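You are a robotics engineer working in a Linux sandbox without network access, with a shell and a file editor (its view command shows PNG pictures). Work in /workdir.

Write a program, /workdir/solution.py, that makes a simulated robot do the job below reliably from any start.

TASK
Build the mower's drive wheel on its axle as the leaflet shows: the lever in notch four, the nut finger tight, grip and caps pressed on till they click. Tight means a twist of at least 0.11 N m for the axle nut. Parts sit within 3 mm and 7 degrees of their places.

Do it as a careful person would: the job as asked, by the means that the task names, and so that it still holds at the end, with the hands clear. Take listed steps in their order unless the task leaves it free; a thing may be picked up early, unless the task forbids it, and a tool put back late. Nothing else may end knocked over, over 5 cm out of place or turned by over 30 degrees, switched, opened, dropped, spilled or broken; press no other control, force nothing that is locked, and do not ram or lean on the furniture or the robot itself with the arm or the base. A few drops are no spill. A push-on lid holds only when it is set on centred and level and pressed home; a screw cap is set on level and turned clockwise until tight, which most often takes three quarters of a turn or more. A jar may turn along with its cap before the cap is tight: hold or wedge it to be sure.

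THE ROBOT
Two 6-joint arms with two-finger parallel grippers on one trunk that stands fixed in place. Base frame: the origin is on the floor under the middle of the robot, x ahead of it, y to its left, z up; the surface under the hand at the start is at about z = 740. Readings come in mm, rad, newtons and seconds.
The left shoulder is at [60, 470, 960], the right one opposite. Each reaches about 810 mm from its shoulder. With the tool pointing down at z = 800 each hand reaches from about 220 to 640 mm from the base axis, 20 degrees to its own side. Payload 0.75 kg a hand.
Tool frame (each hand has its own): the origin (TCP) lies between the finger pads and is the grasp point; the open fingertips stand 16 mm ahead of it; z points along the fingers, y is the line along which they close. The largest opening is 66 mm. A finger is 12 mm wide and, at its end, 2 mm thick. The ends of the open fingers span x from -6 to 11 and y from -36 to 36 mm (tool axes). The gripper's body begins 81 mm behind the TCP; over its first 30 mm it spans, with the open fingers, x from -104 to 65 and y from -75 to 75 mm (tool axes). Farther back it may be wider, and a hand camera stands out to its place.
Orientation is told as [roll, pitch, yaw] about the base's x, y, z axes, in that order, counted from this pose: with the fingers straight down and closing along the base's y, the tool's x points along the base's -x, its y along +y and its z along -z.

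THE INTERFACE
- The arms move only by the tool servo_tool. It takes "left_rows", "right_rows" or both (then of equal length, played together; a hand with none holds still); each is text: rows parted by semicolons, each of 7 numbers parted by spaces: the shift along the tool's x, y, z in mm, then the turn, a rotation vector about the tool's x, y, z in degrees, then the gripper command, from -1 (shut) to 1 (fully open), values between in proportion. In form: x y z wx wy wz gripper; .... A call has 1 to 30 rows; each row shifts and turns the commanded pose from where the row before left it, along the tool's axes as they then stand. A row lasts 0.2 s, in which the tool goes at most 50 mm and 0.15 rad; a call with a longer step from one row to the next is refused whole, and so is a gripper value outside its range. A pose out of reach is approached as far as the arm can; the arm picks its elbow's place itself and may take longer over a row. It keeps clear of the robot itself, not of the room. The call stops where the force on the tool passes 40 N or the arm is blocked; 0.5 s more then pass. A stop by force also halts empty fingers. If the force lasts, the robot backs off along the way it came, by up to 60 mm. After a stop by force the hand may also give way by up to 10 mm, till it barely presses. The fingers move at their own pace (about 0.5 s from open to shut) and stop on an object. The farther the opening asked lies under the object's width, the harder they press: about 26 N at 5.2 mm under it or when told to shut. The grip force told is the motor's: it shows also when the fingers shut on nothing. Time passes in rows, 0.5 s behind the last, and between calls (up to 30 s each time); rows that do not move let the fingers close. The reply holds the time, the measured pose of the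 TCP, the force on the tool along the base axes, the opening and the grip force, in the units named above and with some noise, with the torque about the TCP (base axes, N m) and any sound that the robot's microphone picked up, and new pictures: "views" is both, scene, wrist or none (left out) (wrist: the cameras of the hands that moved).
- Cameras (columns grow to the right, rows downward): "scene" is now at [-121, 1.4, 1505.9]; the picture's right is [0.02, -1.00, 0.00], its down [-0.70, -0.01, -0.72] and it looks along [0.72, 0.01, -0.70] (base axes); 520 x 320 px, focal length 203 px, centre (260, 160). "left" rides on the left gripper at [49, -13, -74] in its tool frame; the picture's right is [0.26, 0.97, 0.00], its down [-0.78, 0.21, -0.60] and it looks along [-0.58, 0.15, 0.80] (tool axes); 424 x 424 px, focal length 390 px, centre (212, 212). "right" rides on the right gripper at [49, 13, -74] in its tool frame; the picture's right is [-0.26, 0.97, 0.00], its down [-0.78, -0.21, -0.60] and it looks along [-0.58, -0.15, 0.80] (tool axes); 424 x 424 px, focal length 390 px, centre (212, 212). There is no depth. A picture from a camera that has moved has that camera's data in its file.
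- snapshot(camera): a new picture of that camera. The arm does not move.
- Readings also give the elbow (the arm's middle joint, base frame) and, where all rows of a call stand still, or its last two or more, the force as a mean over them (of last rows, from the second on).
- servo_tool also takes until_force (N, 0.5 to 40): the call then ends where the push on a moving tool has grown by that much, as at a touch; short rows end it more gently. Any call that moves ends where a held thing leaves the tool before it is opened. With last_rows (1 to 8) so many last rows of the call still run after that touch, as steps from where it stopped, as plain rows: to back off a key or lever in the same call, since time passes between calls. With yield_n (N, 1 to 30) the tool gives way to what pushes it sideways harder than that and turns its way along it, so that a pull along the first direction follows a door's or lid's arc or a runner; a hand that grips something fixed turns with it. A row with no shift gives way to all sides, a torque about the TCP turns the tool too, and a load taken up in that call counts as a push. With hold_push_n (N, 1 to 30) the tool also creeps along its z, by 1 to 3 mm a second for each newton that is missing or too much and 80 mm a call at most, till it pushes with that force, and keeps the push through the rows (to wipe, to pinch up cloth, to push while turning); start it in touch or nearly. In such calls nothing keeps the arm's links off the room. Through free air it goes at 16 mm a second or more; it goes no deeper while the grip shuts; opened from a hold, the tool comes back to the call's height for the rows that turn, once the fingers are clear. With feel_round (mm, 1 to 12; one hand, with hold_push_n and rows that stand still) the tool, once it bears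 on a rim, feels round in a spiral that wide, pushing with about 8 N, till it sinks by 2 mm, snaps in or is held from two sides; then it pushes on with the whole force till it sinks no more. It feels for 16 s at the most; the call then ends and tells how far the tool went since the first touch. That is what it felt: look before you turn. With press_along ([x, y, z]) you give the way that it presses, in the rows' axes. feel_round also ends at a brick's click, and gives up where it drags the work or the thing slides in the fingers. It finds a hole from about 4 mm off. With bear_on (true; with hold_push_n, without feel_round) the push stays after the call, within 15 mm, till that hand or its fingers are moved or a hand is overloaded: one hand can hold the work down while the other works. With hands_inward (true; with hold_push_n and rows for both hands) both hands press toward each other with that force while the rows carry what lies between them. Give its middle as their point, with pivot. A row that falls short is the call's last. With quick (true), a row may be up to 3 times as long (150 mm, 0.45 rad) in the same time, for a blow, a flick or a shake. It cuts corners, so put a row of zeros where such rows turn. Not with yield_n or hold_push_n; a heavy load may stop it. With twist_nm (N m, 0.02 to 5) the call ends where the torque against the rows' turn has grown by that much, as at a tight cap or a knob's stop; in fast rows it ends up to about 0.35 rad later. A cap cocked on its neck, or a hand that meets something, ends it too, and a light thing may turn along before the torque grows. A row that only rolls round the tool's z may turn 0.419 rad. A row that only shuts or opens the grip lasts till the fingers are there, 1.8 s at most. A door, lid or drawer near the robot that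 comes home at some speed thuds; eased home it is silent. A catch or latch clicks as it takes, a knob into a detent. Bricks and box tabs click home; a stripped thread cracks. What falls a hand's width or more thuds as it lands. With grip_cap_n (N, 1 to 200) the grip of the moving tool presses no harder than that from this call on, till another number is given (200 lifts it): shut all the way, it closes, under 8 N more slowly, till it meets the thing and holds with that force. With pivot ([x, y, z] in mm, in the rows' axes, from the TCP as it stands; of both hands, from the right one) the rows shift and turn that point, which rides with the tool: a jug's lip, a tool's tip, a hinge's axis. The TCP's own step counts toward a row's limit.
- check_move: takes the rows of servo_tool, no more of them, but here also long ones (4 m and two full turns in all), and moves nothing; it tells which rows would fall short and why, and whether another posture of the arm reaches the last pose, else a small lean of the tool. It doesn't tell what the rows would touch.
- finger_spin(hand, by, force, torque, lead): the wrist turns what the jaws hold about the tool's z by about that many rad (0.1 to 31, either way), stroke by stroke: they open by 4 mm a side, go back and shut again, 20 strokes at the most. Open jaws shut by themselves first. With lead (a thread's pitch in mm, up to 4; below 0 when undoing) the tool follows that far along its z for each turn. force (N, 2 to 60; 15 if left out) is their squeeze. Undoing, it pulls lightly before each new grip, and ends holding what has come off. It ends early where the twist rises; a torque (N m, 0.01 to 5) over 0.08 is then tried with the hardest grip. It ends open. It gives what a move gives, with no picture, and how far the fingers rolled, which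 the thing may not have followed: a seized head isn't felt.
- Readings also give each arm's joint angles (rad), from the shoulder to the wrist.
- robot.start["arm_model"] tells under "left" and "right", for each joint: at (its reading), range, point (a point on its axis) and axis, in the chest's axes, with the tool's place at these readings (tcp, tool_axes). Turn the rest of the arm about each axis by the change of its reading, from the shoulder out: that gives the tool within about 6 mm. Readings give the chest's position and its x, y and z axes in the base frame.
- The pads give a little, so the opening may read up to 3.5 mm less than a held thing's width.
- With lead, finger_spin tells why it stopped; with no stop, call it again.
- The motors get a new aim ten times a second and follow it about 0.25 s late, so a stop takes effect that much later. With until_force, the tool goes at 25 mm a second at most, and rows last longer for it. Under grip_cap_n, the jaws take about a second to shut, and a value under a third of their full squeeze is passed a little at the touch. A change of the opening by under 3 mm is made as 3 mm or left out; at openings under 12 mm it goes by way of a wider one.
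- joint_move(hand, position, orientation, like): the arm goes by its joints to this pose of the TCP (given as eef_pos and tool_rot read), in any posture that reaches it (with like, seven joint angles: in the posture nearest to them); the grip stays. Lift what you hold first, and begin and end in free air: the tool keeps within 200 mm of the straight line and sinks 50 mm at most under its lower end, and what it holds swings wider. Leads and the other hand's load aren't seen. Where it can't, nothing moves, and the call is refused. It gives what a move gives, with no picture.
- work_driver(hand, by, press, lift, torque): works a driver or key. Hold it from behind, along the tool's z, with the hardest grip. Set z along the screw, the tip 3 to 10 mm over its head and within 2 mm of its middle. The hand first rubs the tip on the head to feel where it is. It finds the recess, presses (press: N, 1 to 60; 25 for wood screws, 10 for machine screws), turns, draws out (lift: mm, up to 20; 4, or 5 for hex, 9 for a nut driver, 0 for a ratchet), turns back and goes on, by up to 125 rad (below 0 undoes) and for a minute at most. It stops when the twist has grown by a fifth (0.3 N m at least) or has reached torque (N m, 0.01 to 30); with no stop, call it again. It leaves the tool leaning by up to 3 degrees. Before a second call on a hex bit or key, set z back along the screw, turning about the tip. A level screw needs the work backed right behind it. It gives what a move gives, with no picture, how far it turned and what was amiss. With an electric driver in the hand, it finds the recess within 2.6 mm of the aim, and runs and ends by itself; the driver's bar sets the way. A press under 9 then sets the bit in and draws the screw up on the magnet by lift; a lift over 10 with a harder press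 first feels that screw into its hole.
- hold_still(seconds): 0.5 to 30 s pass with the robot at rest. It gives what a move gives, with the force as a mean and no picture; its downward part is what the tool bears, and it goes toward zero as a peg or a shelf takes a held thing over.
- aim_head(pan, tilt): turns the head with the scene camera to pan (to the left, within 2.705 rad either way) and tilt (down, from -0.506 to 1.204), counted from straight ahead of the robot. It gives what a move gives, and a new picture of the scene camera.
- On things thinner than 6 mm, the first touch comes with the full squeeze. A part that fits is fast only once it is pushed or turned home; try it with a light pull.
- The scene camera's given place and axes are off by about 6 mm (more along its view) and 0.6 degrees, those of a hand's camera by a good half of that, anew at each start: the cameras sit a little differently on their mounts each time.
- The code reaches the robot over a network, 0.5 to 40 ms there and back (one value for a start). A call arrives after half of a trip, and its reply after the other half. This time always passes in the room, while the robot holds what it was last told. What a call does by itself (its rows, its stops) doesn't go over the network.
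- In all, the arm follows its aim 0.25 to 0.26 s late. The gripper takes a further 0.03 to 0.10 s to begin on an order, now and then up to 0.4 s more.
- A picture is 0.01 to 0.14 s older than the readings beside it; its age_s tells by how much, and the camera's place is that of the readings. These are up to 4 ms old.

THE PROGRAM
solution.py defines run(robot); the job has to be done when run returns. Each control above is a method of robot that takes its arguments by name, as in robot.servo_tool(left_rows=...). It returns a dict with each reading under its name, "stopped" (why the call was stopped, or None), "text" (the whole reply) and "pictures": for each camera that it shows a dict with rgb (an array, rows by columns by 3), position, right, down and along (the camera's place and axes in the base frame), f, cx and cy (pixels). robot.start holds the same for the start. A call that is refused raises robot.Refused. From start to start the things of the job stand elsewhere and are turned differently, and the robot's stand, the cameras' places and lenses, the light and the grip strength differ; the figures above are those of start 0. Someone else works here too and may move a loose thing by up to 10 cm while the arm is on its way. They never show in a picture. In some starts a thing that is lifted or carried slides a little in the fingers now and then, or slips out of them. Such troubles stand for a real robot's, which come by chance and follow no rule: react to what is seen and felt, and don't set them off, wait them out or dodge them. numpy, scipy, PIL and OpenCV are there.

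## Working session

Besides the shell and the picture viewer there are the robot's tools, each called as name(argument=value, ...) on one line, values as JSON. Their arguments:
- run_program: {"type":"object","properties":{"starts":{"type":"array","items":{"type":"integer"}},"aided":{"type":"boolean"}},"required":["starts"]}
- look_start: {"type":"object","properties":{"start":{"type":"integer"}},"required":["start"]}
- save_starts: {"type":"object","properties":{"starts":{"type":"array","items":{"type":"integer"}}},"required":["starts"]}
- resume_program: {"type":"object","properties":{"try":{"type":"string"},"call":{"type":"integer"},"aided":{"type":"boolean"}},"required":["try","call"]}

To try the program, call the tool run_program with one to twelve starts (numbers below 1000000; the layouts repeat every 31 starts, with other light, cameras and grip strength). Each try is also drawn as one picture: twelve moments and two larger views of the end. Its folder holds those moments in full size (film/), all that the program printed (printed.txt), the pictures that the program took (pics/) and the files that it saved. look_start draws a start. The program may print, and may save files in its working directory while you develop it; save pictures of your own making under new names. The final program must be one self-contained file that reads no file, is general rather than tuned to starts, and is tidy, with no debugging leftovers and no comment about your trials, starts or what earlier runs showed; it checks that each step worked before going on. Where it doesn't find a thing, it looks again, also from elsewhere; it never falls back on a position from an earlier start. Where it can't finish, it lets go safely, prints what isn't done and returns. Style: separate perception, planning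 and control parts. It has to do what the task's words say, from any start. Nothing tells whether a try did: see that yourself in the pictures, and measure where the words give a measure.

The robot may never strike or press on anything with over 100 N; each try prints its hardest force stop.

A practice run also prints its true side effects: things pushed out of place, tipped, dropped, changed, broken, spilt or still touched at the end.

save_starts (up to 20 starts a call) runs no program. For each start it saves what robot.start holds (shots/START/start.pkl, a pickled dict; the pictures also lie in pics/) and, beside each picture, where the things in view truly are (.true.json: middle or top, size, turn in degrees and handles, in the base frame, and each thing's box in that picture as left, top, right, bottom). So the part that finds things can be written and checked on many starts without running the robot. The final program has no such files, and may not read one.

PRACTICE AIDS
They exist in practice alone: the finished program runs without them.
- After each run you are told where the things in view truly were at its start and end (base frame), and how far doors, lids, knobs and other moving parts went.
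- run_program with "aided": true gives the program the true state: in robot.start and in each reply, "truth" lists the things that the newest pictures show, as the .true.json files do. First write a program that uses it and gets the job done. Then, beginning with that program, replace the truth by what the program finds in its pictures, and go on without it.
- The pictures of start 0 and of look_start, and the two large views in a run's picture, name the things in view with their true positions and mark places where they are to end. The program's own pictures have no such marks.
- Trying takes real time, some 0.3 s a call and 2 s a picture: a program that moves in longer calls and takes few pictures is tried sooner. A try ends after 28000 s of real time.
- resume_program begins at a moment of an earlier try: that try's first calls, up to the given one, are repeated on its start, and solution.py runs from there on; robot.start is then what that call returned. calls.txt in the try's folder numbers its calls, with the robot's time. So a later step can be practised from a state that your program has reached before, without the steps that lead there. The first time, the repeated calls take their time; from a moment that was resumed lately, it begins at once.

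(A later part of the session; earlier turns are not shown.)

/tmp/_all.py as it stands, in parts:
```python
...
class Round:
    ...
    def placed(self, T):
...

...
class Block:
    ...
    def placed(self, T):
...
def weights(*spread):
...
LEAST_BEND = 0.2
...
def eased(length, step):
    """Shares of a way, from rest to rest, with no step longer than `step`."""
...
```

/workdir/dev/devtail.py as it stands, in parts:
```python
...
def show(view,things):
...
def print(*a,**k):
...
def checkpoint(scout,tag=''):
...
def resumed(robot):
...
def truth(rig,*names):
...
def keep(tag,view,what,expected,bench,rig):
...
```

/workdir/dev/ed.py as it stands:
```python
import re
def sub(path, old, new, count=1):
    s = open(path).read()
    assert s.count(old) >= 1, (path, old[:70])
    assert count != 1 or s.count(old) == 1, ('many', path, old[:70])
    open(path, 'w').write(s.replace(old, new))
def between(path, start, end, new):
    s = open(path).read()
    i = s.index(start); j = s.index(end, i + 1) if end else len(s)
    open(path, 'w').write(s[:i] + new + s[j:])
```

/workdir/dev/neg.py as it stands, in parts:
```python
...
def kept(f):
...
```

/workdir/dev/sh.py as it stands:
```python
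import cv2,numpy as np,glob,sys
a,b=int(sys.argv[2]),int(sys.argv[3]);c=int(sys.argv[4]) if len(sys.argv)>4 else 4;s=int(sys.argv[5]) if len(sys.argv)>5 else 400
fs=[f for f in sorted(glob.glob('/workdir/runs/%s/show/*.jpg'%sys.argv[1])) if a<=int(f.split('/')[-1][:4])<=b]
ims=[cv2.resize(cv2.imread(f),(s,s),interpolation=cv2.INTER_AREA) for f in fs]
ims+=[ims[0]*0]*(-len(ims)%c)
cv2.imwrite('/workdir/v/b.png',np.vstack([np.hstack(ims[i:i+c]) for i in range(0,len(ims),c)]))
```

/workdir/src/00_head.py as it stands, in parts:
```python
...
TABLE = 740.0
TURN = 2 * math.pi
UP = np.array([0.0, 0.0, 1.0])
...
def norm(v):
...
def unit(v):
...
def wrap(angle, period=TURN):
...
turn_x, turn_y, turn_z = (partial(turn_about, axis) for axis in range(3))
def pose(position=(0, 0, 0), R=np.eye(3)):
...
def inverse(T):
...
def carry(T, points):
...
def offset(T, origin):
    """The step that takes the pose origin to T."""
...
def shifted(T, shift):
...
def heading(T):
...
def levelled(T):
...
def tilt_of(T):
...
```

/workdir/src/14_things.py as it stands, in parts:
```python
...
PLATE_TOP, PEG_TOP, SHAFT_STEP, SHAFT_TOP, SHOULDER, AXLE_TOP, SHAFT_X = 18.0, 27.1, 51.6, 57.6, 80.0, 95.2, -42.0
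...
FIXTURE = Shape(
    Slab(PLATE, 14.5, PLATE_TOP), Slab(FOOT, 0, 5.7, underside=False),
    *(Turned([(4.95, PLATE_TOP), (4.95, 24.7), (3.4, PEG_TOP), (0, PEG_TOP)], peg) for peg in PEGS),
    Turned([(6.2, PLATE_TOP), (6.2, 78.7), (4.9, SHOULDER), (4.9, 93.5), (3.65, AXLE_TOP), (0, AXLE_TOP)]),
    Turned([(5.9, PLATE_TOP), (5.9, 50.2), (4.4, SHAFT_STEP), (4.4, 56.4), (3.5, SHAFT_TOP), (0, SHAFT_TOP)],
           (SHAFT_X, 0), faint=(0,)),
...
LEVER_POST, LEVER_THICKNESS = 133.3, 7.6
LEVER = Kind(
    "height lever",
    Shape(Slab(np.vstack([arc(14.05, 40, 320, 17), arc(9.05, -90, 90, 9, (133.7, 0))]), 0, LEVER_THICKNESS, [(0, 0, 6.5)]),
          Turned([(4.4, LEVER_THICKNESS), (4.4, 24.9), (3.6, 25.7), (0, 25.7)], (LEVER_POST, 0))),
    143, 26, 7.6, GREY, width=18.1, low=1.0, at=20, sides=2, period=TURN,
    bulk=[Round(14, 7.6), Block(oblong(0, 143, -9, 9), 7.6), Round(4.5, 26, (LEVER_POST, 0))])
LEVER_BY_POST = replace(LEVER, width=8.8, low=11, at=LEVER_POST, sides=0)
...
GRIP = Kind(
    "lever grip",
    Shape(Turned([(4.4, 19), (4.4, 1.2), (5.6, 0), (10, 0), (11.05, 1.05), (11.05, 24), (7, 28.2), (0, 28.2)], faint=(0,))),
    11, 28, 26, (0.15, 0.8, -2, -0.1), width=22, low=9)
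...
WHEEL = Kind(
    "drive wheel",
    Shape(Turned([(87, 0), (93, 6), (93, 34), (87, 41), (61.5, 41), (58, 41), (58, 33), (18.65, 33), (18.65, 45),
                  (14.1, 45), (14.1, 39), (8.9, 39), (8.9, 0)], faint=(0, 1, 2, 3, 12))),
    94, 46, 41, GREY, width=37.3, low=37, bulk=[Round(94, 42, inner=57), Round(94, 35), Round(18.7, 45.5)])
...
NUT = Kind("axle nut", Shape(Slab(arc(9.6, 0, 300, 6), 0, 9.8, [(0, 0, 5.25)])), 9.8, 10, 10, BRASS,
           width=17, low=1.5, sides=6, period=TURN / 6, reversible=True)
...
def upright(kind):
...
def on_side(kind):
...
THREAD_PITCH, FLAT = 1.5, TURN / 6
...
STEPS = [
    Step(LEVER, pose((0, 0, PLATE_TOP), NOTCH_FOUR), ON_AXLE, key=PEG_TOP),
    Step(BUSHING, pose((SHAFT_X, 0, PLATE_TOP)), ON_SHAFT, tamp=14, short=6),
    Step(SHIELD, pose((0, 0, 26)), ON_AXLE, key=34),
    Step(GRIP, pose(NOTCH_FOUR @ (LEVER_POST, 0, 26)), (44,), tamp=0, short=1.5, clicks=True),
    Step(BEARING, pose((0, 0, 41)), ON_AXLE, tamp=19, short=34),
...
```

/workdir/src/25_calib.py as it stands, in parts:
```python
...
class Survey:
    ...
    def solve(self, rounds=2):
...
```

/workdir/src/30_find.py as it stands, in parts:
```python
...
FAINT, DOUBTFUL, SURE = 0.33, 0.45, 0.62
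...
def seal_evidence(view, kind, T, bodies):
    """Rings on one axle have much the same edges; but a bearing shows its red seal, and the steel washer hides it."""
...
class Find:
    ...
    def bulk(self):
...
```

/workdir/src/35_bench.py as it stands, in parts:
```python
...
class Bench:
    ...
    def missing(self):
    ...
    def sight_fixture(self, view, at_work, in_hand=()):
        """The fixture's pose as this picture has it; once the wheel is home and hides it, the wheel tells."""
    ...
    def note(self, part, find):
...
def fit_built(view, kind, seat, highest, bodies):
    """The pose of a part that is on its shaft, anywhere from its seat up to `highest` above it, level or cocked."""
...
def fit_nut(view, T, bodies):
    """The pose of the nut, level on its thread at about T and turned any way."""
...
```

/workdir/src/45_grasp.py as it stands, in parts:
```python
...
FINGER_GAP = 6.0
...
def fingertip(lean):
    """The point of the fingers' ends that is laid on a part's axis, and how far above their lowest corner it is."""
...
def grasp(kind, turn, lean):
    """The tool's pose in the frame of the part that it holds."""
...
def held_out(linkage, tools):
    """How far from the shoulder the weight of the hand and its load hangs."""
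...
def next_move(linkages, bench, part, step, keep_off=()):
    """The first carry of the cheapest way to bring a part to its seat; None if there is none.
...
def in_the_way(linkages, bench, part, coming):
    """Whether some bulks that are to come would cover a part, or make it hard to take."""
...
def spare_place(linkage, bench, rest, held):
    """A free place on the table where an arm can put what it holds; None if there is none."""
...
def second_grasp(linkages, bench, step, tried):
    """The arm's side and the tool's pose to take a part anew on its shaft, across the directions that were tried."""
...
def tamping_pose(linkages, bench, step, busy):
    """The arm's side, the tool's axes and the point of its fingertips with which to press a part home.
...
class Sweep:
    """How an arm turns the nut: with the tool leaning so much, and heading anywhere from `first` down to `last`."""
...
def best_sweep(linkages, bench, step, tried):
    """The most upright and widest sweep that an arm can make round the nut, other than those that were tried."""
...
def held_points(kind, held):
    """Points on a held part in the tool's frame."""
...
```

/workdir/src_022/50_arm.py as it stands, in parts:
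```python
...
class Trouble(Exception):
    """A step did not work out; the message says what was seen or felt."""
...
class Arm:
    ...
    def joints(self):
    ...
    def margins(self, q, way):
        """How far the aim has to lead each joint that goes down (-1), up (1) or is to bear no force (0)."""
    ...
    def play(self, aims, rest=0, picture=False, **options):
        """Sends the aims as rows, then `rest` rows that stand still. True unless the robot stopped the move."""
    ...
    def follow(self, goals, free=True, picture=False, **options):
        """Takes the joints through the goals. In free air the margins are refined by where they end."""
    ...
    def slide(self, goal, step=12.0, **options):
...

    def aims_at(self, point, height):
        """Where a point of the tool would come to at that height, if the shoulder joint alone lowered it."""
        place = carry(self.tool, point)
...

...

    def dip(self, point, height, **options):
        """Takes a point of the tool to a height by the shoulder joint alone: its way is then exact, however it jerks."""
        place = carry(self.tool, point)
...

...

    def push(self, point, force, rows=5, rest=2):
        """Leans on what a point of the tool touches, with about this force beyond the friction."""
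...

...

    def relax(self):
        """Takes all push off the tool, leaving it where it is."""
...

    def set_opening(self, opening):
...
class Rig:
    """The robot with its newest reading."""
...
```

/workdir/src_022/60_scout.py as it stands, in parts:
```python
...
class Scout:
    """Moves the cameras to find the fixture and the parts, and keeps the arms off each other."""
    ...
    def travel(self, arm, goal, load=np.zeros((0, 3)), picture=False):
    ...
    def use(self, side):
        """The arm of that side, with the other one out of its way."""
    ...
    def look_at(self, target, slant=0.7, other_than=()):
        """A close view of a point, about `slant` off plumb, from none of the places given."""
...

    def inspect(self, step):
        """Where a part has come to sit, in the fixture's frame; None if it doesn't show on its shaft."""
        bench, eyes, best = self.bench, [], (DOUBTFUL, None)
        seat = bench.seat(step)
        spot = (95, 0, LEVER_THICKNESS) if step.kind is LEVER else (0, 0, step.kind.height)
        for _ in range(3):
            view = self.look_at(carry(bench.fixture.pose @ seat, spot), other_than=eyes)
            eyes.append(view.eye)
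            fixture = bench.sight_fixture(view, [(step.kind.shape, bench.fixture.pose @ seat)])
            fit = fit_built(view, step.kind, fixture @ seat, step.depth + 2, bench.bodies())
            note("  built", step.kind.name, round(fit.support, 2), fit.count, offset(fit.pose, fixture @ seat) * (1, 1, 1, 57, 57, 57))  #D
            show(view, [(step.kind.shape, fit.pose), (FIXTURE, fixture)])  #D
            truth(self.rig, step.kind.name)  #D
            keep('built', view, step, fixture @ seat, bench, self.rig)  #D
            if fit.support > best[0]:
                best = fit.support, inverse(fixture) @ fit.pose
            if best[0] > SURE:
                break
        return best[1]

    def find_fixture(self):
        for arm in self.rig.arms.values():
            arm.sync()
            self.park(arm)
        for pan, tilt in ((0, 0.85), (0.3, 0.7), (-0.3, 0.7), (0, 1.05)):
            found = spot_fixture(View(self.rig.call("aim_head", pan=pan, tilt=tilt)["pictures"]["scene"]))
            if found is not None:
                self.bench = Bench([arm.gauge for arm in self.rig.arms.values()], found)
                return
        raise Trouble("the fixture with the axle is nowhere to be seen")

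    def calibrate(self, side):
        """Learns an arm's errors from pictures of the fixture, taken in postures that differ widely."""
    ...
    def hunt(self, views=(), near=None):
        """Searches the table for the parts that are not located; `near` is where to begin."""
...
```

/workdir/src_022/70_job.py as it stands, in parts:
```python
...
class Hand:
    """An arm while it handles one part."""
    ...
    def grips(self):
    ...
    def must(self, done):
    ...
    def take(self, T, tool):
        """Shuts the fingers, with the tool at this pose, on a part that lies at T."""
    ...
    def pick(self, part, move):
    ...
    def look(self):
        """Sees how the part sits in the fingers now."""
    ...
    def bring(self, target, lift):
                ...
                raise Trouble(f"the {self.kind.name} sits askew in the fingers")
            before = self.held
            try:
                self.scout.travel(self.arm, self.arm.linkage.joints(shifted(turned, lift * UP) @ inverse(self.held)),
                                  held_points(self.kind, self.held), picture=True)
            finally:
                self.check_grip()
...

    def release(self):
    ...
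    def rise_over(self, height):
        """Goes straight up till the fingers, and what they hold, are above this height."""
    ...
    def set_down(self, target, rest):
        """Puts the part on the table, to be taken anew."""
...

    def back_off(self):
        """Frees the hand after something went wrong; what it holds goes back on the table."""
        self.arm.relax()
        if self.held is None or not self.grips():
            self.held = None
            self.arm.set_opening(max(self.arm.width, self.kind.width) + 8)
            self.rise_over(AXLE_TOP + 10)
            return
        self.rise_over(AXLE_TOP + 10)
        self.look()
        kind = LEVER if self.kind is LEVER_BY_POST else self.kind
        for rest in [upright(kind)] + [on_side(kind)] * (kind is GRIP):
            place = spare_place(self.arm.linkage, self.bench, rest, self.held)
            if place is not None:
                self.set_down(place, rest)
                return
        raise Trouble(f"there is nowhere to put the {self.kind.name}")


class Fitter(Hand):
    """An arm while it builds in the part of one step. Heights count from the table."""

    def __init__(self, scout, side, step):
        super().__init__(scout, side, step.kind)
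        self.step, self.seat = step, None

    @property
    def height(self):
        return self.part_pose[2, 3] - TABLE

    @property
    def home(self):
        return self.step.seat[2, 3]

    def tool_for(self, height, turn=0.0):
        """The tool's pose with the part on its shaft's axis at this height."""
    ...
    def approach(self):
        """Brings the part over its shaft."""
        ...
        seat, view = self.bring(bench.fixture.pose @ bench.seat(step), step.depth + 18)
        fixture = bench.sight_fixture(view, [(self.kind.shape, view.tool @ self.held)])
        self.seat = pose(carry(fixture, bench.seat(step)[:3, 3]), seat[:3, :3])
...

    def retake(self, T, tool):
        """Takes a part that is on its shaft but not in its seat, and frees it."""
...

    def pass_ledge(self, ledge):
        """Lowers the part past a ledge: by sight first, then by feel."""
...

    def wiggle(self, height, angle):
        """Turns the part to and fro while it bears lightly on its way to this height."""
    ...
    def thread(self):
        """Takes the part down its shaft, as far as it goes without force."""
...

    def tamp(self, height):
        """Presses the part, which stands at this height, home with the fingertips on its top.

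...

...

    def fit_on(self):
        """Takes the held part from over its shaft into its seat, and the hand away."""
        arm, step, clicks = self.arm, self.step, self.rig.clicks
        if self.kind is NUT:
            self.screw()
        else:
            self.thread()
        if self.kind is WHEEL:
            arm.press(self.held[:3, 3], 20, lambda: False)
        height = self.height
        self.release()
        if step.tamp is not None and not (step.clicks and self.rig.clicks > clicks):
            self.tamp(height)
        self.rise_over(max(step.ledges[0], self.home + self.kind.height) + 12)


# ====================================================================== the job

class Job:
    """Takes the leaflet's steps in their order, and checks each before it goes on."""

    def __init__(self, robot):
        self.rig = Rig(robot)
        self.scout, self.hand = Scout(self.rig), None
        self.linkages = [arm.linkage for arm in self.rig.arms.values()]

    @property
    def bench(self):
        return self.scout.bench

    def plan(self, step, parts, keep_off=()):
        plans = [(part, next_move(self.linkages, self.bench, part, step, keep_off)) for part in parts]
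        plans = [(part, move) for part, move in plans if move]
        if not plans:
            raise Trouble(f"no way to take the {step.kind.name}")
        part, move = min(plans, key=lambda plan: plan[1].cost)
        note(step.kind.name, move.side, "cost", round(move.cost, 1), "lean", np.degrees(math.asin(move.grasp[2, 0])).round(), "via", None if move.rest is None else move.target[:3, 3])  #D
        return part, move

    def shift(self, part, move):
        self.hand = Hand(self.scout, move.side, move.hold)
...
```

```bash
cd /workdir && cat > /tmp/e.py <<'EOF'
exec(open('/workdir/dev/ed.py').read())
between('src/50_arm.py', '    def aims_at(', '    def dip(', '''    def dip_to(self, point, height):
        """The shift that a point of the tool would make if the shoulder joint alone took it to that height."""
        place = carry(self.tool, point)
        way = self.linkage.rates(self.joints, place)[:3, 1]
        return way * (height - place[2]) / way[2]

    def line_up(self, point, target, tolerance, turn=None, rounds=6):
        """Brings a point of the tool onto the line along which it will dip to the target.

        This is left to the wrist, whose joints move in the finest steps. `turn` tells how far the tool is
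        yet to turn about the vertical.
        """
        height, gain, last = carry(self.tool, point)[2], 1.0, math.inf
        for _ in range(rounds):
            place = carry(self.tool, point)
            miss = np.r_[target - place - self.dip_to(point, target[2]), 0, 0, turn() if turn else 0]
            note("    line up", miss[:2], miss[5] * 57, place[2] - height)  #D
            if place[2] < height - 2.5:
                self.dip(point, height - 0.5)
                continue
            if norm(miss[:2]) < tolerance and abs(miss[5]) < 0.006:
                break
            gain, last = gain * (0.6 if norm(miss[:2]) > max(last, tolerance) else 1), norm(miss[:2])
            rates = self.linkage.rates(self.joints, place)
            care = weights(0.2, 0.2, 1.5, 0.01, 0.01, 0.002 if turn else 0.01)
            coarse = max(0.0004, 0.0003 * norm(miss) ** 2)
            change = gain * np.linalg.solve(rates.T @ care @ rates + weights(coarse, coarse, coarse, 0.03, 0.03, 0.03),
                                            rates.T @ care @ miss)
            if self.load > 9 or not self.follow([self.joints + change * 0.5, self.joints + change]):
                break

''')
between('src/50_arm.py', '    def push(', '    def relax(', '''    def push(self, point, force, move=np.zeros(6), rows=5, rest=2):
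        """Leans on what a point of the tool touches, with about this force beyond the friction.

        The joints are also urged by `move`; the shoulder, which does most of the work, is urged in any case.
        """
        give = self.linkage.rates(self.joints, carry(self.tool, point))[:3].T @ force / self.STIFFNESS
        way = np.clip(np.where(np.arange(6) == 1, give + move, move) / 0.004, -1, 1)
        goal = self.read_joints + move + give + self.margins(self.joints, way)
        self.way = np.zeros(6)
        return self.play(self.linkage.tool(np.linspace(self.linkage.joints(self.aim), goal, rows + 1)[1:]), rest)

    def press(self, tool, point, force, done=lambda: False, along=-UP):
        """Presses down harder and harder, keeping to the plumb line through the pose `tool`.

        It ends when `done` says so, or when the tool sinks no more under this force.
        """
        asked, sunk = 0.0, 0.0
        for _ in range(22):
            if done() or (self.load > force - 2.5 or asked > 1.2 * force) and sunk < 0.4:
                break
            asked += np.clip(0.8 * (force - self.load), 0, 6 if sunk < 1.5 else 1)
            before = carry(self.tool, point)[2]
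            lower = shifted(tool, (before - np.clip(sunk + 1, 1, 5) - carry(tool, point)[2]) * UP)
            pressed = self.push(point, asked * along, self.linkage.joints(lower, LEAST_BEND) - self.joints, rows=4, rest=3)
            sunk = before - carry(self.tool, point)[2]
            PUSHES.append((self.side, self.linkage.joints(self.aim) - self.read_joints - self.margins(self.joints, 0), self.read_joints, self.rig.reading, asked, pressed))  #D
            note("    press", round(asked), carry(self.tool, point) - np.r_[carry(tool, point)[:2], TABLE], offset(self.tool, tool)[3:] * 57, np.array(self.rig.reading[self.side + "_contact_force"]), self.load, self.rig.clicks)  #D
            if not pressed:
                break

''')

between('src/60_scout.py', '    def inspect(', '    def find_fixture(', '''    def inspect(self, step):
        """Notes how a step's part sits on its shaft, or that it doesn't show there.

        It takes more to believe in a part that was not put there.
        """
        bench, kind, eyes = self.bench, step.kind, []
        seat, best = bench.seat(step), (FAINT + 0.05 if step in bench.built else DOUBTFUL + 0.08, None)
        bench.built.setdefault(step, seat)
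        spot = (95, 0, LEVER_THICKNESS) if kind is LEVER else (0, 0, kind.height)
        for _ in range(3):
            view = self.look_at(carry(bench.fixture.pose @ seat, spot), other_than=eyes)
            eyes.append(view.eye)
            fixture, bodies = bench.sight_fixture(view, step), bench.bodies(step)
            fit = fit_built(view, kind, fixture @ seat, step.depth + 2, bodies)
            score = fit.support + seal_evidence(view, kind, fit.pose, bodies)
            note("  built", kind.name, round(fit.support, 2), round(score, 2), fit.count, offset(fit.pose, fixture @ seat) * (1, 1, 1, 57, 57, 57))  #D
            show(view, [(kind.shape, fit.pose), (FIXTURE, fixture)])  #D
            truth(self.rig, kind.name)  #D
            keep('built', view, step, fixture @ seat, bench, self.rig)  #D
            if score > best[0]:
                best = score, inverse(fixture) @ fit.pose
            if best[0] > SURE:
                break
        if best[1] is None:
            del bench.built[step]
        else:
            bench.built[step] = best[1]

''')

J = 'src/70_job.py'
sub(J, '''            before = self.held
            try:
                self.scout.travel(self.arm, self.arm.linkage.joints(shifted(turned, lift * UP) @ inverse(self.held)),
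                                  held_points(self.kind, self.held), picture=True)
''', '''            before, arm = self.held, self.arm
            over = shifted(turned, lift * UP) @ inverse(self.held)
            climb = over[2, 3] - arm.tool[2, 3]
            if self.kind is WHEEL and climb > 10 and held_out(arm.linkage, over) > held_out(arm.linkage, arm.tool):
                self.rise(climb + 5)
            try:
                self.scout.travel(arm, arm.linkage.joints(over), held_points(self.kind, self.held), picture=True)
''')
between(J, '    def back_off(', 'class Fitter', '''    def back_off(self):
        """Frees the hand after something went wrong; what it holds goes back on the table."""
        self.arm.relax()
        if self.held is None or not self.grips():
            self.held = None
            self.arm.set_opening(max(self.arm.width, self.kind.width) + 8)
            self.rise_over(AXLE_TOP + 10)
            return
        self.rise_over(AXLE_TOP + 10)
        self.look()
        kind = LEVER if self.kind is LEVER_BY_POST else self.kind
        for rest in [upright(kind)] + [on_side(kind)] * (kind is GRIP):
            place = spare_place(self.arm.linkage, self.bench, rest, self.held)
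            if place is not None:
                self.set_down(place, rest)
                return
        raise Trouble(f"there is nowhere to put the {self.kind.name}")

    def let_go(self):
        """Lowers what the hand holds till it bears on something, and leaves it there; returns that place."""
        arm = self.arm
        arm.relax()
        for _ in range(40 * (self.held is not None)):
            before = arm.tool[2, 3]
            if not arm.slide(shifted(arm.tool, -8 * UP), 3, free=False) or arm.tool[2, 3] > before - 2.5:
                break
        place = arm.tool[:3, 3]
        self.release()
        arm.slide(shifted(arm.tool, 50 * UP), 8)
        return place


''')
sub(J, "bench.sight_fixture(view, [(self.kind.shape, view.tool @ self.held)])", "bench.sight_fixture(view, step, [(self.kind.shape, view.tool @ self.held)])")
between(J, '    def retake(self, T, tool):', '    def pass_ledge', '''    def retake(self, tool):
        """Takes a part that is on its shaft but not in its seat, and frees it."""
        arm, bench, step = self.arm, self.bench, self.step
        T = levelled(bench.fixture.pose @ bench.built[step])
        arm.opening = self.kind.width + 2 * FINGER_GAP
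        self.scout.travel(arm, arm.linkage.joints(shifted(tool, max(25, TABLE + step.ledges[0] + 10 - T[2, 3]) * UP)))
        self.take(T, tool)
        self.look()
        del bench.built[step]
        self.seat = bench.fixture.pose @ bench.seat(step)
        if not self.kind.keyed:
            self.seat = pose(self.seat[:3, 3], T[:3, :3])
        elif abs(wrap(heading(self.seat) - heading(self.part_pose))) > 0.5:
            raise Trouble(f"the {self.kind.name} is turned far from its place")
        if step.key and self.height < step.key + 3:
            self.must(arm.slide(shifted(arm.tool, (step.key + 3 - self.height) * UP), 3, free=False))
        self.wiggle(self.height + 3, 0.05 if self.kind.keyed else 0.3)
        self.look()

''')
between(J, '    def tamp(self, height):', None, '''    def fit_on(self):
        """Takes the held part from over its shaft as far down as it goes, and the hand away."""
        step, bench = self.step, self.bench
        self.thread()
        if self.kind.keyed and self.height > step.key + 10:
            raise Trouble(f"the {self.kind.name} sticks {self.height - self.home:.0f} mm above its seat")
        if self.kind is WHEEL:
            self.arm.press(self.tool_for(self.height), self.held[:3, 3], 20)
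        height, turn = self.height, heading(self.part_pose) - heading(bench.fixture.pose)
        self.release()
        bench.built[step] = pose((*bench.seat(step)[:2, 3], height), turn_z(turn))
        self.rise_over(max(step.ledges[0], height + self.kind.height) + 10)


class Tamper(Hand):
    """An arm while it presses a part home with its fingertips."""

    def __init__(self, scout, side, step):
        super().__init__(scout, side, step.kind)
        self.step = step

    def get_over(self, axes, tip):
        """Brings the fingertips over the part; returns the middle of its top and the level way to the axle."""
        arm, bench, step = self.arm, self.bench, self.step
        top = np.r_[bench.seat(step)[:2, 3], bench.built[step][2, 3] + self.kind.height]
        over = np.r_[top[:2], max(top[2] + 20, step.ledges[0] + 10)]
        arm.opening = self.kind.width + 8 if step.tamp else 0
        self.scout.travel(arm, arm.linkage.joints(pose(carry(bench.fixture.pose, over), axes) @ pose(-tip)), picture=True)
        fixture = bench.sight_fixture(arm.view(), step)
        return carry(fixture, top), fixture[:3, :3] @ unit(-top * (1, 1, 0))

    def press_home(self, axes, tip):
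        """The grip sits beyond the plate's edge, so it is pressed toward the axle too, lest the lever tips."""
        arm, step, clicks = self.arm, self.step, self.rig.clicks
        top, inward = self.get_over(axes, tip)
        inward = inward * (self.kind is GRIP)
        tool = pose(top + 2 * inward, axes) @ pose(-tip)
        above = 4 + self.kind.radius * math.sin(tilt_of(self.bench.built[step]))
        self.must(arm.slide(shifted(tool, (above + 6) * UP), 6))
        self.must(arm.slide(shifted(tool, above * UP), 3))
        arm.line_up(tip, carry(tool, tip), 0.7)
        if carry(arm.tool, tip)[2] < top[2] + above - 2.5:
            self.must(arm.dip(tip, top[2] + above))
        arm.set_opening(step.tamp)
        if arm.width > step.tamp + 3:
            raise Trouble(f"the fingers have caught the {self.kind.name} instead of coming down on it")
        for _ in range(12):
            before = carry(arm.tool, tip)[2]
            self.must(arm.slide(shifted(tool, (before - 6 - top[2]) * UP), 3, free=False))
            note("  tamp", carry(arm.tool, tip) - top, arm.load, arm.width, arm.side, "lean", round(57 * math.asin(tool[2, 0])))  #D
            if arm.load > 4.5 or carry(arm.tool, tip)[2] > before - 1.5:
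                break
        arm.press(tool, tip, 35, lambda: self.rig.clicks > clicks, 0.4 * inward - UP)
        note("  tamped", carry(arm.tool, tip)[2] - self.kind.height - TABLE, step.seat[2, 3])  #D
        arm.relax()
        self.rise(4)
        if step.tamp:
            arm.set_opening(self.kind.width + 8)
        self.rise_over(max(step.ledges[0], step.seat[2, 3] + self.kind.height) + 10)


class Screwer(Hand):
    """An arm while it turns the nut down, stroke by stroke. Headings fall as the nut turns clockwise."""

    PROOF, FIRM = 0.15, 0.24

    def __init__(self, scout, step, sweep):
        super().__init__(scout, sweep.side, NUT)
        self.step, self.sweep = step, sweep
        self.nut = levelled(self.bench.fixture.pose @ self.bench.built[step])
        self.grasp = grasp(NUT, 0.0, sweep.lean)

    @property
    def height(self):
        return self.nut[2, 3] - TABLE

    @property
    def turn(self):
        """The heading of the tool, counted as the sweep counts it."""
        middle = (self.sweep.first + self.sweep.last) / 2
        return middle + wrap(heading(self.arm.tool @ inverse(self.grasp)) - middle)

    def tool_at(self, turn, rise=0.0):
        return pose(self.nut[:3, 3] + rise * UP, turn_z(turn)) @ self.grasp

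    def swing_to(self, goal, rises, pace, **options):
        """Swings the tool round the axle, while its height over the nut goes from the one rise to the other."""
        start = self.turn
        tools = [self.tool_at(start + (goal - start) * share, np.interp(share, (0, 1), rises))
                 for share in eased(abs(goal - start), pace)]
        return self.arm.follow(self.arm.linkage.joints(np.array(tools), LEAST_BEND), **options)

    def see_nut(self, trust):
        """Takes the nut's turn from the picture, and its place with this much trust."""
        view = self.arm.view()
        fit = fit_nut(view, self.nut, self.bench.bodies(self.step))
        note("    nut", round(fit.support, 2), fit.count, offset(fit.pose, self.nut) * (1, 1, 1, 57, 57, 57), fit.pose[2, 3] - TABLE)  #D
        show(view, [(NUT.shape, fit.pose)])  #D
        truth(self.rig, NUT.name)  #D
        if fit.support > DOUBTFUL:
            turn = heading(self.nut) + wrap(heading(fit.pose) - heading(self.nut), FLAT)
            self.nut = pose(self.nut[:3, 3] + trust * (fit.pose - self.nut)[:3, 3], turn_z(turn))
        self.bench.built[self.step] = inverse(self.bench.fixture.pose) @ self.nut

    def flat_before(self, turn):
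        """The nearest heading, not beyond this one by much, at which the fingers lie on the nut's flats."""
        return min(turn, turn + 0.2 - (turn + 0.2 - heading(self.nut)) % FLAT)

    def get_over(self):
        arm, bench = self.arm, self.bench
        arm.opening = Sweep.OPENING
        self.scout.travel(arm, arm.linkage.joints(self.tool_at(self.flat_before(self.sweep.first), 24)), picture=True)
        self.nut[:2, 3] = bench.sight_fixture(arm.view(), self.step)[:2, 3]
        self.see_nut(0.5)
        self.must(self.swing_to(self.flat_before(self.sweep.first), (24, 14), 0.14))

    def take_flats(self):
        arm, tip = self.arm, fingertip(self.sweep.lean)[0]
        start = self.flat_before(self.sweep.first)
        rise = carry(arm.tool, tip)[2] - carry(self.tool_at(start), tip)[2]
        self.must(self.swing_to(start, (rise, max(rise, 1.0) if rise > 5 else 1.0), 0.14))
        for spare in (0, 1.5, 3):
            goal = self.tool_at(start, spare)
            if rise > 5 or spare or norm((carry(arm.tool, tip) - carry(goal, tip))[:2]) > 2:
                self.lower(goal, 8 if rise > 5 else 3)
            elif carry(arm.tool, tip)[2] > carry(goal, tip)[2] + 1:
                self.must(arm.dip(tip, carry(goal, tip)[2]))
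            arm.set_opening(0)
            if self.grips():
                return
            arm.set_opening(Sweep.OPENING)
        raise Trouble("the fingers do not get hold of the nut on the axle")

    def stroke(self, twist, pace):
        """Turns the nut till the sweep ends or the twist is reached; returns how far it has truly turned."""
        arm, start, was = self.arm, self.turn, heading(self.nut)
        drop = THREAD_PITCH / TURN
        self.swing_to(self.sweep.last, (-2.5, -2.5 - drop * (start - self.sweep.last)), pace, free=False, twist_nm=twist)
        turned, stop = max(0.0, start - self.turn), arm.stop
        note("  stroke", round(57.3 * start), round(57.3 * turned), twist, self.rig.reading[arm.side + "_wrist_torque"], np.array(self.rig.reading[arm.side + "_contact_force"]), arm.width, self.height)  #D
        arm.relax()
        arm.opening = Sweep.OPENING
        arm.play([], 3, picture=True)
        self.nut = pose(self.nut[:3, 3] - drop * turned * UP, turn_z(start - turned))
        self.see_nut(0.35)
        return turned - (turned + 0.35 + heading(self.nut) - was) % FLAT + 0.35, stop

    def tighten(self):
        """Whether the nut has come to stand fast against a twist that is more than enough."""
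        self.get_over()
        held_twist, stands, top = False, 0, self.height
        for count in range(80):
            self.take_flats()
            nearly_home = self.height < self.step.seat[2, 3] + 1.6
            advance, stop = self.stroke(self.FIRM if held_twist else self.PROOF,
                                        0.04 if stands else 0.08 if nearly_home else 0.13)
            note("    advance", round(57.3 * advance), stands, held_twist)  #D
            held_twist = nearly_home and (held_twist and advance < 0.6 or "torque" in (stop or ""))
            stands = stands + 1 if advance < 0.2 else 0
            if stands >= (2 if held_twist else 4) or count == 14 and self.height > top - 1.5:
                break
        self.rise_over(AXLE_TOP + 12)
        return held_twist and stands >= 2


# ====================================================================== the job

def misfit(step, seat, found):
    """What is wrong with how a part sits; None if nothing is."""
    if found[2, 3] - seat[2, 3] > 2.5:
        return f"stands {found[2, 3] - seat[2, 3]:.0f} mm above its seat"
    if tilt_of(found) > 0.09:
        return "sits cocked"
    if step.kind.keyed and abs(wrap(heading(found) - heading(seat))) > 0.08:
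        return "is turned from its place"
    return None


def can_be_driven(step, found):
    """Whether a part is so far on its shaft that pressing or screwing takes it home."""
    return ((step.tamp is not None or step.kind is NUT) and found[2, 3] < step.ledges[-1] - 1.5
            and tilt_of(found) < (0.15 if step.kind is NUT else 0.35))


class Job:
    """Takes the leaflet's steps in their order, and checks each before it goes on."""

    def __init__(self, robot):
        self.rig = Rig(robot)
        self.scout, self.hand = Scout(self.rig), None
        self.linkages = [arm.linkage for arm in self.rig.arms.values()]

    @property
    def bench(self):
        return self.scout.bench

    def survey(self):
        self.scout.find_fixture()
        self.scout.hunt(self.scout.calibrate("left") + self.scout.calibrate("right"))

    def plan(self, step, parts, keep_off=()):
        plans = [(part, next_move(self.linkages, self.bench, part, step, keep_off)) for part in parts]
        plans = [(part, move) for part, move in plans if move]
        if not plans:
            raise Trouble(f"there is no way to take the {step.kind.name}" if parts else f"the {step.kind.name} is not found")
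        part, move = min(plans, key=lambda plan: plan[1].cost)
        note(step.kind.name, move.side, "cost", round(move.cost, 1), "lean", np.degrees(math.asin(move.grasp[2, 0])).round(), "via", None if move.rest is None else move.target[:3, 3])  #D
        return part, move

    def shift(self, part, move):
        self.hand = Hand(self.scout, move.side, move.hold)
        self.hand.pick(part, move)
        self.hand.set_down(move.target, move.rest)

    def clear_way(self, step, *stops):
        """Moves aside the parts that this step's part would cover or hem in, at its seat or at other poses."""
        bench = self.bench
        coming = [bulk.placed(T) for T in (bench.fixture.pose @ bench.seat(step), *stops) for bulk in step.kind.bulk]
        for part in list(bench.parts):
            if part.kind is not step.kind and in_the_way(self.linkages, bench, part, coming):
                later = next(later for later in STEPS if later.kind is part.kind and later not in bench.built)
                self.shift(*self.plan(later, [part], coming))

    def fetch(self, step):
        """Brings a step's part over its shaft, by way of other places on the table if need be."""
        self.clear_way(step)
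        for _ in range(4):
            part, move = self.plan(step, [part for part in self.bench.parts if part.kind is step.kind])
            if move.rest is None:
                self.hand = Fitter(self.scout, move.side, step)
                self.hand.pick(part, move)
                self.hand.approach()
                return
            if step.kind is WHEEL:
                self.clear_way(step, move.target)
            self.shift(part, move)
        raise Trouble(f"the {step.kind.name} does not come within reach of its seat")

    def retake(self, step, tried):
        choice = second_grasp(self.linkages, self.bench, step, tried)
        if choice is None:
            raise Trouble(f"there is no way to take the {step.kind.name} on its shaft")
        self.hand = Fitter(self.scout, choice[0], step)
        self.hand.retake(choice[1])

    def tamp(self, step):
        choice = tamping_pose(self.linkages, self.bench, step, self.scout.busy)
        if choice is None:
            raise Trouble(f"there is no way to press the {step.kind.name}")
        self.hand = Tamper(self.scout, choice[0], step)
        self.hand.press_home(*choice[1:])

    def screw(self, step, tried):
        sweep = best_sweep(self.linkages, self.bench, step, tried)
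        if sweep is None:
            raise Trouble("there is no way to turn the nut")
        note("  sweep", sweep.side, np.degrees([sweep.lean, sweep.first, sweep.last]))  #D
        tried.append(sweep)
        self.hand = Screwer(self.scout, step, sweep)
        return self.hand.tighten()

    def free_hand(self):
        """Gets the working hand empty and clear; returns the place where a part was lost on the way, if any."""
        hand, self.hand, near = self.hand, None, None
        for _ in range(3 * (hand is not None)):
            try:
                hand.back_off()
                return near
            except Lost as lost:
                near = lost.near
            except Trouble as trouble:
                print(trouble)
        return hand and np.r_[hand.let_go()[:2], TABLE]

    def recover(self, step, trouble):
        """Frees the hand, and finds again whatever is no longer known to be anywhere."""
        bench, near = self.bench, self.free_hand()
        near = getattr(trouble, "near", None) if near is None else near
        seat = carry(bench.fixture.pose, bench.seat(step)[:3, 3] * (1, 1, 0))
        if step in bench.built or step.kind in bench.missing() and (near is None or norm(near - seat) < 40):
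            self.scout.inspect(step)
        if bench.missing():
            self.scout.hunt(near=seat if near is None else near)

    def build(self, step):
        """Works at one step till its part is seen in its seat, and has clicked or is tight if it is to."""
        bench, clicks = self.bench, self.rig.clicks
        closings, sweeps, drives = [], [], 0
        for _ in range(10):
            try:
                self.hand = None
                if step not in bench.built:
                    self.fetch(step)
                elif drives >= 3 or not can_be_driven(step, bench.built[step]):
                    self.retake(step, closings)
                if self.hand:
                    closings.append(self.hand.arm.tool[:3, 1])
                    self.hand.fit_on()
                    drives = 0
                fast = step.kind is not NUT or self.screw(step, sweeps)
                if step.tamp is not None and (drives or not step.clicks or self.rig.clicks == clicks):
                    self.tamp(step)
                self.hand, drives = None, drives + 1
                self.scout.inspect(step)
                if step not in bench.built:
                    raise Trouble(f"the {step.kind.name} does not show on its shaft")
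                fault = misfit(step, bench.seat(step), bench.built[step])
                if not fault and step.clicks and self.rig.clicks == clicks and drives < 3:
                    fault = "has not clicked"
                if not fault and fast:
                    bench.built[step] = pose(bench.seat(step)[:3, 3], turn_z(heading(bench.built[step])))
                    return
                print(f"the {step.kind.name} {fault or 'is not tight yet'}")
            except Trouble as trouble:
                print(trouble)
                with suppress(Trouble):
                    self.recover(step, trouble)
        raise Trouble(f"the {step.kind.name} could not be seated")

    def withdraw(self):
        """Lets go of whatever is held, and takes the hands away."""
        with suppress(Trouble, self.rig.robot.Refused):
            self.free_hand()
        with suppress(Trouble, self.rig.robot.Refused):
            self.scout.use(None)


def run(robot):
    job, left = Job(robot), list(STEPS)
    job = resumed(robot) or job  #D
    left = [step for step in STEPS[:LAST] if not job.bench or step not in job.bench.built]  #D
    try:
        if not job.bench:  #D
            job.survey()  #D
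        #F job.survey()
        while left:
            job.hand = None  #D
            checkpoint(job, left[0].kind.name)  #D
            job.build(left[0])
            left.pop(0)
    except (Trouble, robot.Refused) as trouble:
        print(f"Stopping: {trouble}")
    job.withdraw()
    print("Not done: " + ", ".join(step.kind.name for step in left) if left else "The wheel is built.")
''')
EOF
python3 /tmp/e.py && ./mk.sh devtail opt && python3 dev/names.py; cat dev/lib.py | head -30
```

```text
unused globals ['_ty']
unused methods []
import glob,pickle,json,sys,os,time
def load(upto=99):
    src=''.join(open(f).read() for f in sorted(glob.glob('/workdir/src/*.py')) if int(os.path.basename(f)[:2])<=upto)
    open('/tmp/_all.py','w').write(src)
    exec(compile(src,'/tmp/_all.py','exec'),sys._getframe(1).f_globals)
import numpy as np,cv2
np.set_printoptions(precision=2,suppress=True,linewidth=200)
def pic(path):
    c=json.load(open(path[:-4]+'.json'));c['rgb']=cv2.imread(path)[...,::-1].copy();return c
def draw(view,sets,k=2,box=None,gam=0.75):
    im=(255*(view.rgb[...,::-1]/255.)**gam).astype('u1')
    x0,y0,x1,y1=[int(v) for v in (box if box is not None else (0,0,im.shape[1],im.shape[0]))]
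    pad=400;im=cv2.copyMakeBorder(im,pad,pad,pad,pad,cv2.BORDER_CONSTANT)
    im=cv2.resize(im[y0+pad:y1+pad,x0+pad:x1+pad],None,fx=k,fy=k,interpolation=cv2.INTER_CUBIC)
    cols=[(255,255,0),(255,0,255),(0,255,0),(0,128,255)]
    for i,P in enumerate(sets):
        if len(P)==0: continue
        for u,v in (view.project(P)-[x0,y0])*k:
            if 0<=u<im.shape[1]-1 and 0<=v<im.shape[0]-1:
                im[int(v-.5):int(v-.5)+2,int(u-.5):int(u-.5)+2]=cols[i%4]
    return im
def tile(ims,cols,out='/workdir/v/b.png',scale=1):
    h=max(i.shape[0] for i in ims);w=max(i.shape[1] for i in ims)
    W=np.zeros((h*((len(ims)+cols-1)//cols),w*cols,3),'u1')
    for i,m in enumerate(ims): W[h*(i//cols):h*(i//cols)+m.shape[0],w*(i%cols):w*(i%cols)+m.shape[1]]=m
    if scale!=1: W=cv2.resize(W,None,fx=scale,fy=scale,interpolation=cv2.INTER_AREA)
    cv2.imwrite(out,W)

def scatter(sets,title='',w=500,h=420):
    im=np.full((h,w,3),255,'u1');P=np.vstack(sets);lo,hi=P.min(0),P.max(0);lo,hi=lo-(hi-lo)*.05,hi+(hi-lo)*.05
```

```bash
cd /workdir && cat > /tmp/e.py <<'EOF'
exec(open('/workdir/dev/ed.py').read())
J = 'src/70_job.py'
sub(J, '''    def stroke(self, twist, pace):
        """Turns the nut till the sweep ends or the twist is reached; returns how far it has truly turned."""
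        arm, start, was = self.arm, self.turn, heading(self.nut)
        drop = THREAD_PITCH / TURN
        self.swing_to(self.sweep.last, (-2.5, -2.5 - drop * (start - self.sweep.last)), pace, free=False, twist_nm=twist)
''', '''    def stroke(self, most, pace, twist):
        """Turns the nut by `most`, or till the sweep ends or the twist is reached.

        Returns how far the picture shows it to have turned, and whether it held the twist.
        """
        arm, start, was = self.arm, self.turn, heading(self.nut)
        angle, drop = min(most, start - self.sweep.last), THREAD_PITCH / TURN
        self.swing_to(start - angle, (-2.5, -2.5 - drop * angle), pace, free=False, twist_nm=twist)
''')
sub(J, "% FLAT + 0.35, stop\n", "% FLAT + 0.35, \"torque\" in (stop or \"\")\n")
between(J, '    def tighten(self):', '        self.rise_over(AXLE_TOP + 12)', '''    def tighten(self):
        """Whether the nut has come to stand fast against a twist that is more than enough.

        The last strokes are short, so that a nut which stays behind doesn't look like one that has turned.
        """
        self.get_over()
        proven, stands, last_stretch, top = False, 0, 0.0, self.height
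        for count in range(80):
            self.take_flats()
            nearly_home = self.height < self.step.seat[2, 3] + 1.6
            if proven or stands or last_stretch > 1.5 * TURN:
                advance, held = self.stroke(0.55, 0.04, self.FIRM if proven else self.PROOF)
            else:
                advance, held = self.stroke(TURN, 0.08 if nearly_home else 0.13, self.PROOF)
            proven = nearly_home and (held or proven and advance < 0.4)
            stands = stands + 1 if advance < 0.15 else 0
            last_stretch += advance * nearly_home
            note("    advance", round(57.3 * advance), stands, proven)  #D
            if stands >= (2 if proven else 4) or count == 14 and self.height > top - 2.5:
                break
''')
sub(J, "return held_twist and stands >= 2", "return proven and stands >= 2")
sub(J, '''                fast = step.kind is not NUT or self.screw(step, sweeps)
                if step.tamp is not None and (drives or not step.clicks or self.rig.clicks == clicks):
                    self.tamp(step)
                self.hand, drives = None, drives + 1
''', '''                drives += 1
                fast = step.kind is not NUT or self.screw(step, sweeps)
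                if step.tamp is not None and (drives > 1 or not step.clicks or self.rig.clicks == clicks):
                    self.tamp(step)
                self.hand = None
''')
EOF
python3 /tmp/e.py && ./mk.sh devtail opt && python3 dev/names.py
cat > dev/neg3.py <<'EOF'
exec(open('/workdir/dev/neg.py').read().split("def tint_of")[0])
def one(f):
    d,v=kept(f);i=d['step'];F=d['expected']@inverse(STEPS[i].seat) if STEPS[i].kind is not GRIP else d['fixture']
    if d['truth'] is None or norm(np.array(d['truth']['centre'][:2])-d['expected'][:2,3])>(70 if i==0 else 8): return []
    bodies=[(FIXTURE,F)]+[(STEPS[j].kind.shape,F@T) for j,T in d['built'].items() if j!=i]
    t=time.time();fit=fit_built(v,STEPS[i].kind,d['expected'],STEPS[i].depth+2,bodies);out=[(i,1,fit.support+seal_evidence(v,STEPS[i].kind,fit.pose,bodies),time.time()-t,57*tilt_of(fit.pose),d['truth']['tilt'],f)]
    if fit.pose[2,3]-d['expected'][2,3]<2.5:
        bodies.append((STEPS[i].kind.shape,fit.pose))
        for j in (i+1,):
            if j<len(STEPS):
                s=STEPS[j];t=time.time();fit=fit_built(v,s.kind,F@s.seat,s.depth+2,bodies)
                if fit.count>30: out.append((j,0,fit.support+seal_evidence(v,s.kind,fit.pose,bodies),time.time()-t,57*tilt_of(fit.pose),0,f))
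    return out
R=sum(Pool(2).map(one,sorted(glob.glob('/workdir/runs/%s_start*/keep/*_built.pkl'%sys.argv[1]))),[])
np.set_printoptions(precision=2)
for i,s in enumerate(STEPS):
    txt='%-14s'%s.kind.name
    for pos in (1,0):
        A=np.array([r[2:6] for r in R if r[0]==i and r[1]==pos])
        if len(A): txt+=' %s n%d %s t%.0f'%('-+'[pos],len(A),np.percentile(A[:,0],[0,50,100]),A[:,1].max())
    print(txt,[(r[6].split('start')[1].split('/')[0],round(r[2],2),round(r[4]),r[5]) for r in R if r[0]==i and r[1] and (r[4]>3 or r[5]>3)])
EOF
OMP_NUM_THREADS=1 timeout 570 python3 dev/neg3.py 022
```

```text
unused globals ['_ty']
unused methods []
height lever   + n9 [0.62 0.72 0.75] t1 [('1', 0.75, 3, 0)]
bronze bushing + n10 [0.66 0.77 0.81] t0 - n2 [0.32 0.46 0.6 ] t1 []
dust shield    + n23 [0.52 0.61 0.79] t5 - n10 [0.15 0.22 0.25] t4 [('9', 0.59, 4, 3), ('9', 0.59, 4, 3), ('9', 0.52, 4, 3), ('9', 0.58, 4, 3), ('9', 0.55, 4, 3), ('9', 0.6, 4, 3), ('9', 0.61, 4, 4), ('9', 0.55, 4, 4), ('9', 0.58, 4, 4), ('9', 0.65, 4, 4), ('9', 0.6, 4, 4), ('9', 0.59, 4, 4), ('9', 0.6, 4, 4), ('9', 0.62, 4, 4)]
lever grip     + n9 [0.65 0.75 0.84] t0 - n1 [0.1 0.1 0.1] t0 []
ball bearing   + n18 [0.59 0.74 0.8 ] t2 - n3 [0.23 0.34 0.35] t2 [('0', np.float64(0.72), 6, 5), ('17', np.float64(0.7), 3, 4), ('5', np.float64(0.66), 12, 13), ('5', np.float64(0.72), 14, 13), ('5', np.float64(0.59), 12, 13)]
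bronze washer  + n10 [0.58 0.82 0.9 ] t1 - n9 [0.35 0.41 0.65] t1 []
spacer sleeve  + n9 [0.7  0.74 0.77] t0 - n10 [0.31 0.4  0.59] t2 []
pinion gear    + n9 [0.65 0.87 0.92] t1 - n9 [0.18 0.24 0.28] t2 []
pinion cap     + n9 [0.69 0.8  0.86] t0 - n9 [0.24 0.32 0.36] t0 []
drive wheel    + n13 [0.4  0.77 0.84] t5 - n9 [0.12 0.15 0.34] t5 [('10', 0.45, 7, 8), ('10', 0.48, 8, 8), ('10', 0.75, 8, 8), ('10', 0.43, 7, 8), ('10', 0.4, 6, 8), ('10', 0.84, 8, 8)]
ball bearing   + n7 [0.61 0.7  0.77] t1 - n8 [0.09 0.12 0.29] t1 [('17', np.float64(0.61), 1, 4), ('5', np.float64(0.69), 8, 11)]
steel washer   + n8 [0.41 0.84 1.05] t1 - n6 [0.29 0.32 0.4 ] t1 [('10', np.float64(0.41), 1, 52), ('10', np.float64(0.7), 17, 52), ('10', np.float64(0.71), 5, 52), ('17', np.float64(1.05), 1, 4)]
axle nut       + n18 [0.73 0.8  0.86] t0 - n6 [0.23 0.3  0.5 ] t1 []
hub cap        + n5 [0.83 0.9  0.92] t0 - n18 [0.21 0.25 0.31] t1 []
```

```bash
cd /workdir && ./nt 022_start10 | awk '/CHECKPOINT steel/{p=1} /CHECKPOINT axle/{p=0} p' | head -50; ls runs/022_start10/keep | grep built | tail -8
```

```text
 533 CHECKPOINT steel washer
 533 steel washer left cost 3.8 lean 45.0 via None
 541 lower [-0.3 0.3 -3.4] 2.0
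 542 lower [-0. 0.4 -1.5] -2.0
 543 lower [-0. 0.4 -1.3] -2.0
 544 shut steel washer 19.7 off [ 0.6 -0. 0.2 0.1 -0.5 -0.1]
 546 held 0.62 161 19.7 [-0.2 -0.1 1.2 0.1 -1.3 0.1]
 548 held 0.78 161 19.7 [-0. -0. -0.1 -0. 0.5 -0. ]
 553 dipped 95 93.1 [ 0.3 -0.4 12.8 0.2 0.2 -0. ] [-4.1 6.1 3.3] 19.7 1094.8
 554 true 93.0 tilt 1 yaw 46.0
 555 down 91.5 [ 0.5 -1.2 11.2 -0.3 0.2 -0.1] [-7.7 7.5 6.8] 19.9 1096.6
 556 true 87.0 tilt 20 yaw 43.0
 557 wiggled 89.8 [ 0.2 -0.6 9.6 -0.6 -0. 0.3] [-6.6 5.3 2.8] 19.9 1102.1
 558 true 83.0 tilt 31 yaw 41.0
 564 built steel washer 0.44 103 [ 0.1 -0.2 1.4 -0.8 1.9 -0. ]
 564 TRUTH [501.0, -116.0, 832.0] yaw 45.0 tilt 52 z 81.0
 565 built steel washer 0.38 103 [-0.1 -0. 4.3 0.3 -0.3 0. ]
 565 TRUTH [501.0, -116.0, 832.0] yaw 45.0 tilt 52 z 81.0
 567 built steel washer 0.49 81 [ 0.1 0.1 -0.3 -0.9 2.6 0.1]
 567 TRUTH [501.0, -116.0, 832.0] yaw 45.0 tilt 52 z 81.0
0565_built.pkl
0567_built.pkl
0711_built.pkl
0735_built.pkl
0760_built.pkl
0787_built.pkl
0860_built.pkl
0894_built.pkl
```

```bash
cd /workdir && python3 dev/sh.py 022_start10 553 568 3 400; ./nt 022_start10 | awk '/CHECKPOINT axle/{p=1} p' | grep -v "lower\|held\|again\|sync" | head -24
```

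```text
 567 CHECKPOINT axle nut
 567 axle nut left cost 4.9 lean 15.0 via [314. 48. 740.]
 573 shut axle nut 16.2 off [-1.9 0. -0.6 -0.3 -0.2 -0.5]
 583 axle nut right cost 0.4 lean -7.0 via None
 592 shut axle nut 16.2 off [ 1.3 -0. 2.1 0.2 0.1 -0.1]
 600 dipped 99.3 [ 0.4 0.9 16.3 0.1 0.1 0.1] [ 0.2 1.2 10.6] 16.2 1204.0
 601 true 99.0 tilt 2 yaw -84.0
 602 down 91.5 [0.6 0.2 8.5 0.1 0.1 0.1] [ 3.4 2.5 14.4] 16.2 1205.7
 603 true 92.0 tilt 0 yaw -85.0
 604 down 90.2 [ 1.2 0.7 7.3 0.3 -0.3 -0.2] [ 0. 0.1 16.3] 16.2 1207.4
 605 true 92.0 tilt 0 yaw -85.0
 605 sweep [-120. 120. 180.]
 606 stroke -0 -90 [0.22, -0.12, 0.06] 89.9 [ 0.4 -0.1 7. 0. -0. -89.7] [-5.8 -6.1 1.3] 16.2 1211.4
 607 true 91.0 tilt 0 yaw -175.0
 614 true 91.0 tilt 0 yaw -175.0
 615 stroke 90 -90 [0.08, -0.24, 0.01] 90.3 [ 0.3 0.1 7.4 0.2 -0.1 -89.7] [-5.4 -6.5 2.8] 16.2 1230.1
 616 true 91.0 tilt 0 yaw 6.0
 622 true 91.0 tilt 0 yaw 5.0
 623 stroke 90 -90 [-0.01, -0.12, 0.02] 89.5 [ 0.6 0.1 6.6 0.5 -0.1 -89.2] [-4.7 -4.6 1.8] 16.2 1248.1
 624 true 90.0 tilt 0 yaw -174.0
 631 true 90.0 tilt 0 yaw -174.0
 632 stroke 90 -90 [0.08, -0.08, 0.02] 88.5 [ 0.1 0.2 5.6 0.2 -0.2 -89.2] [-5.4 -5.9 2.6] 16.2 1266.4
 633 true 89.0 tilt 0 yaw 6.0
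 639 true 89.0 tilt 0 yaw 6.0
```

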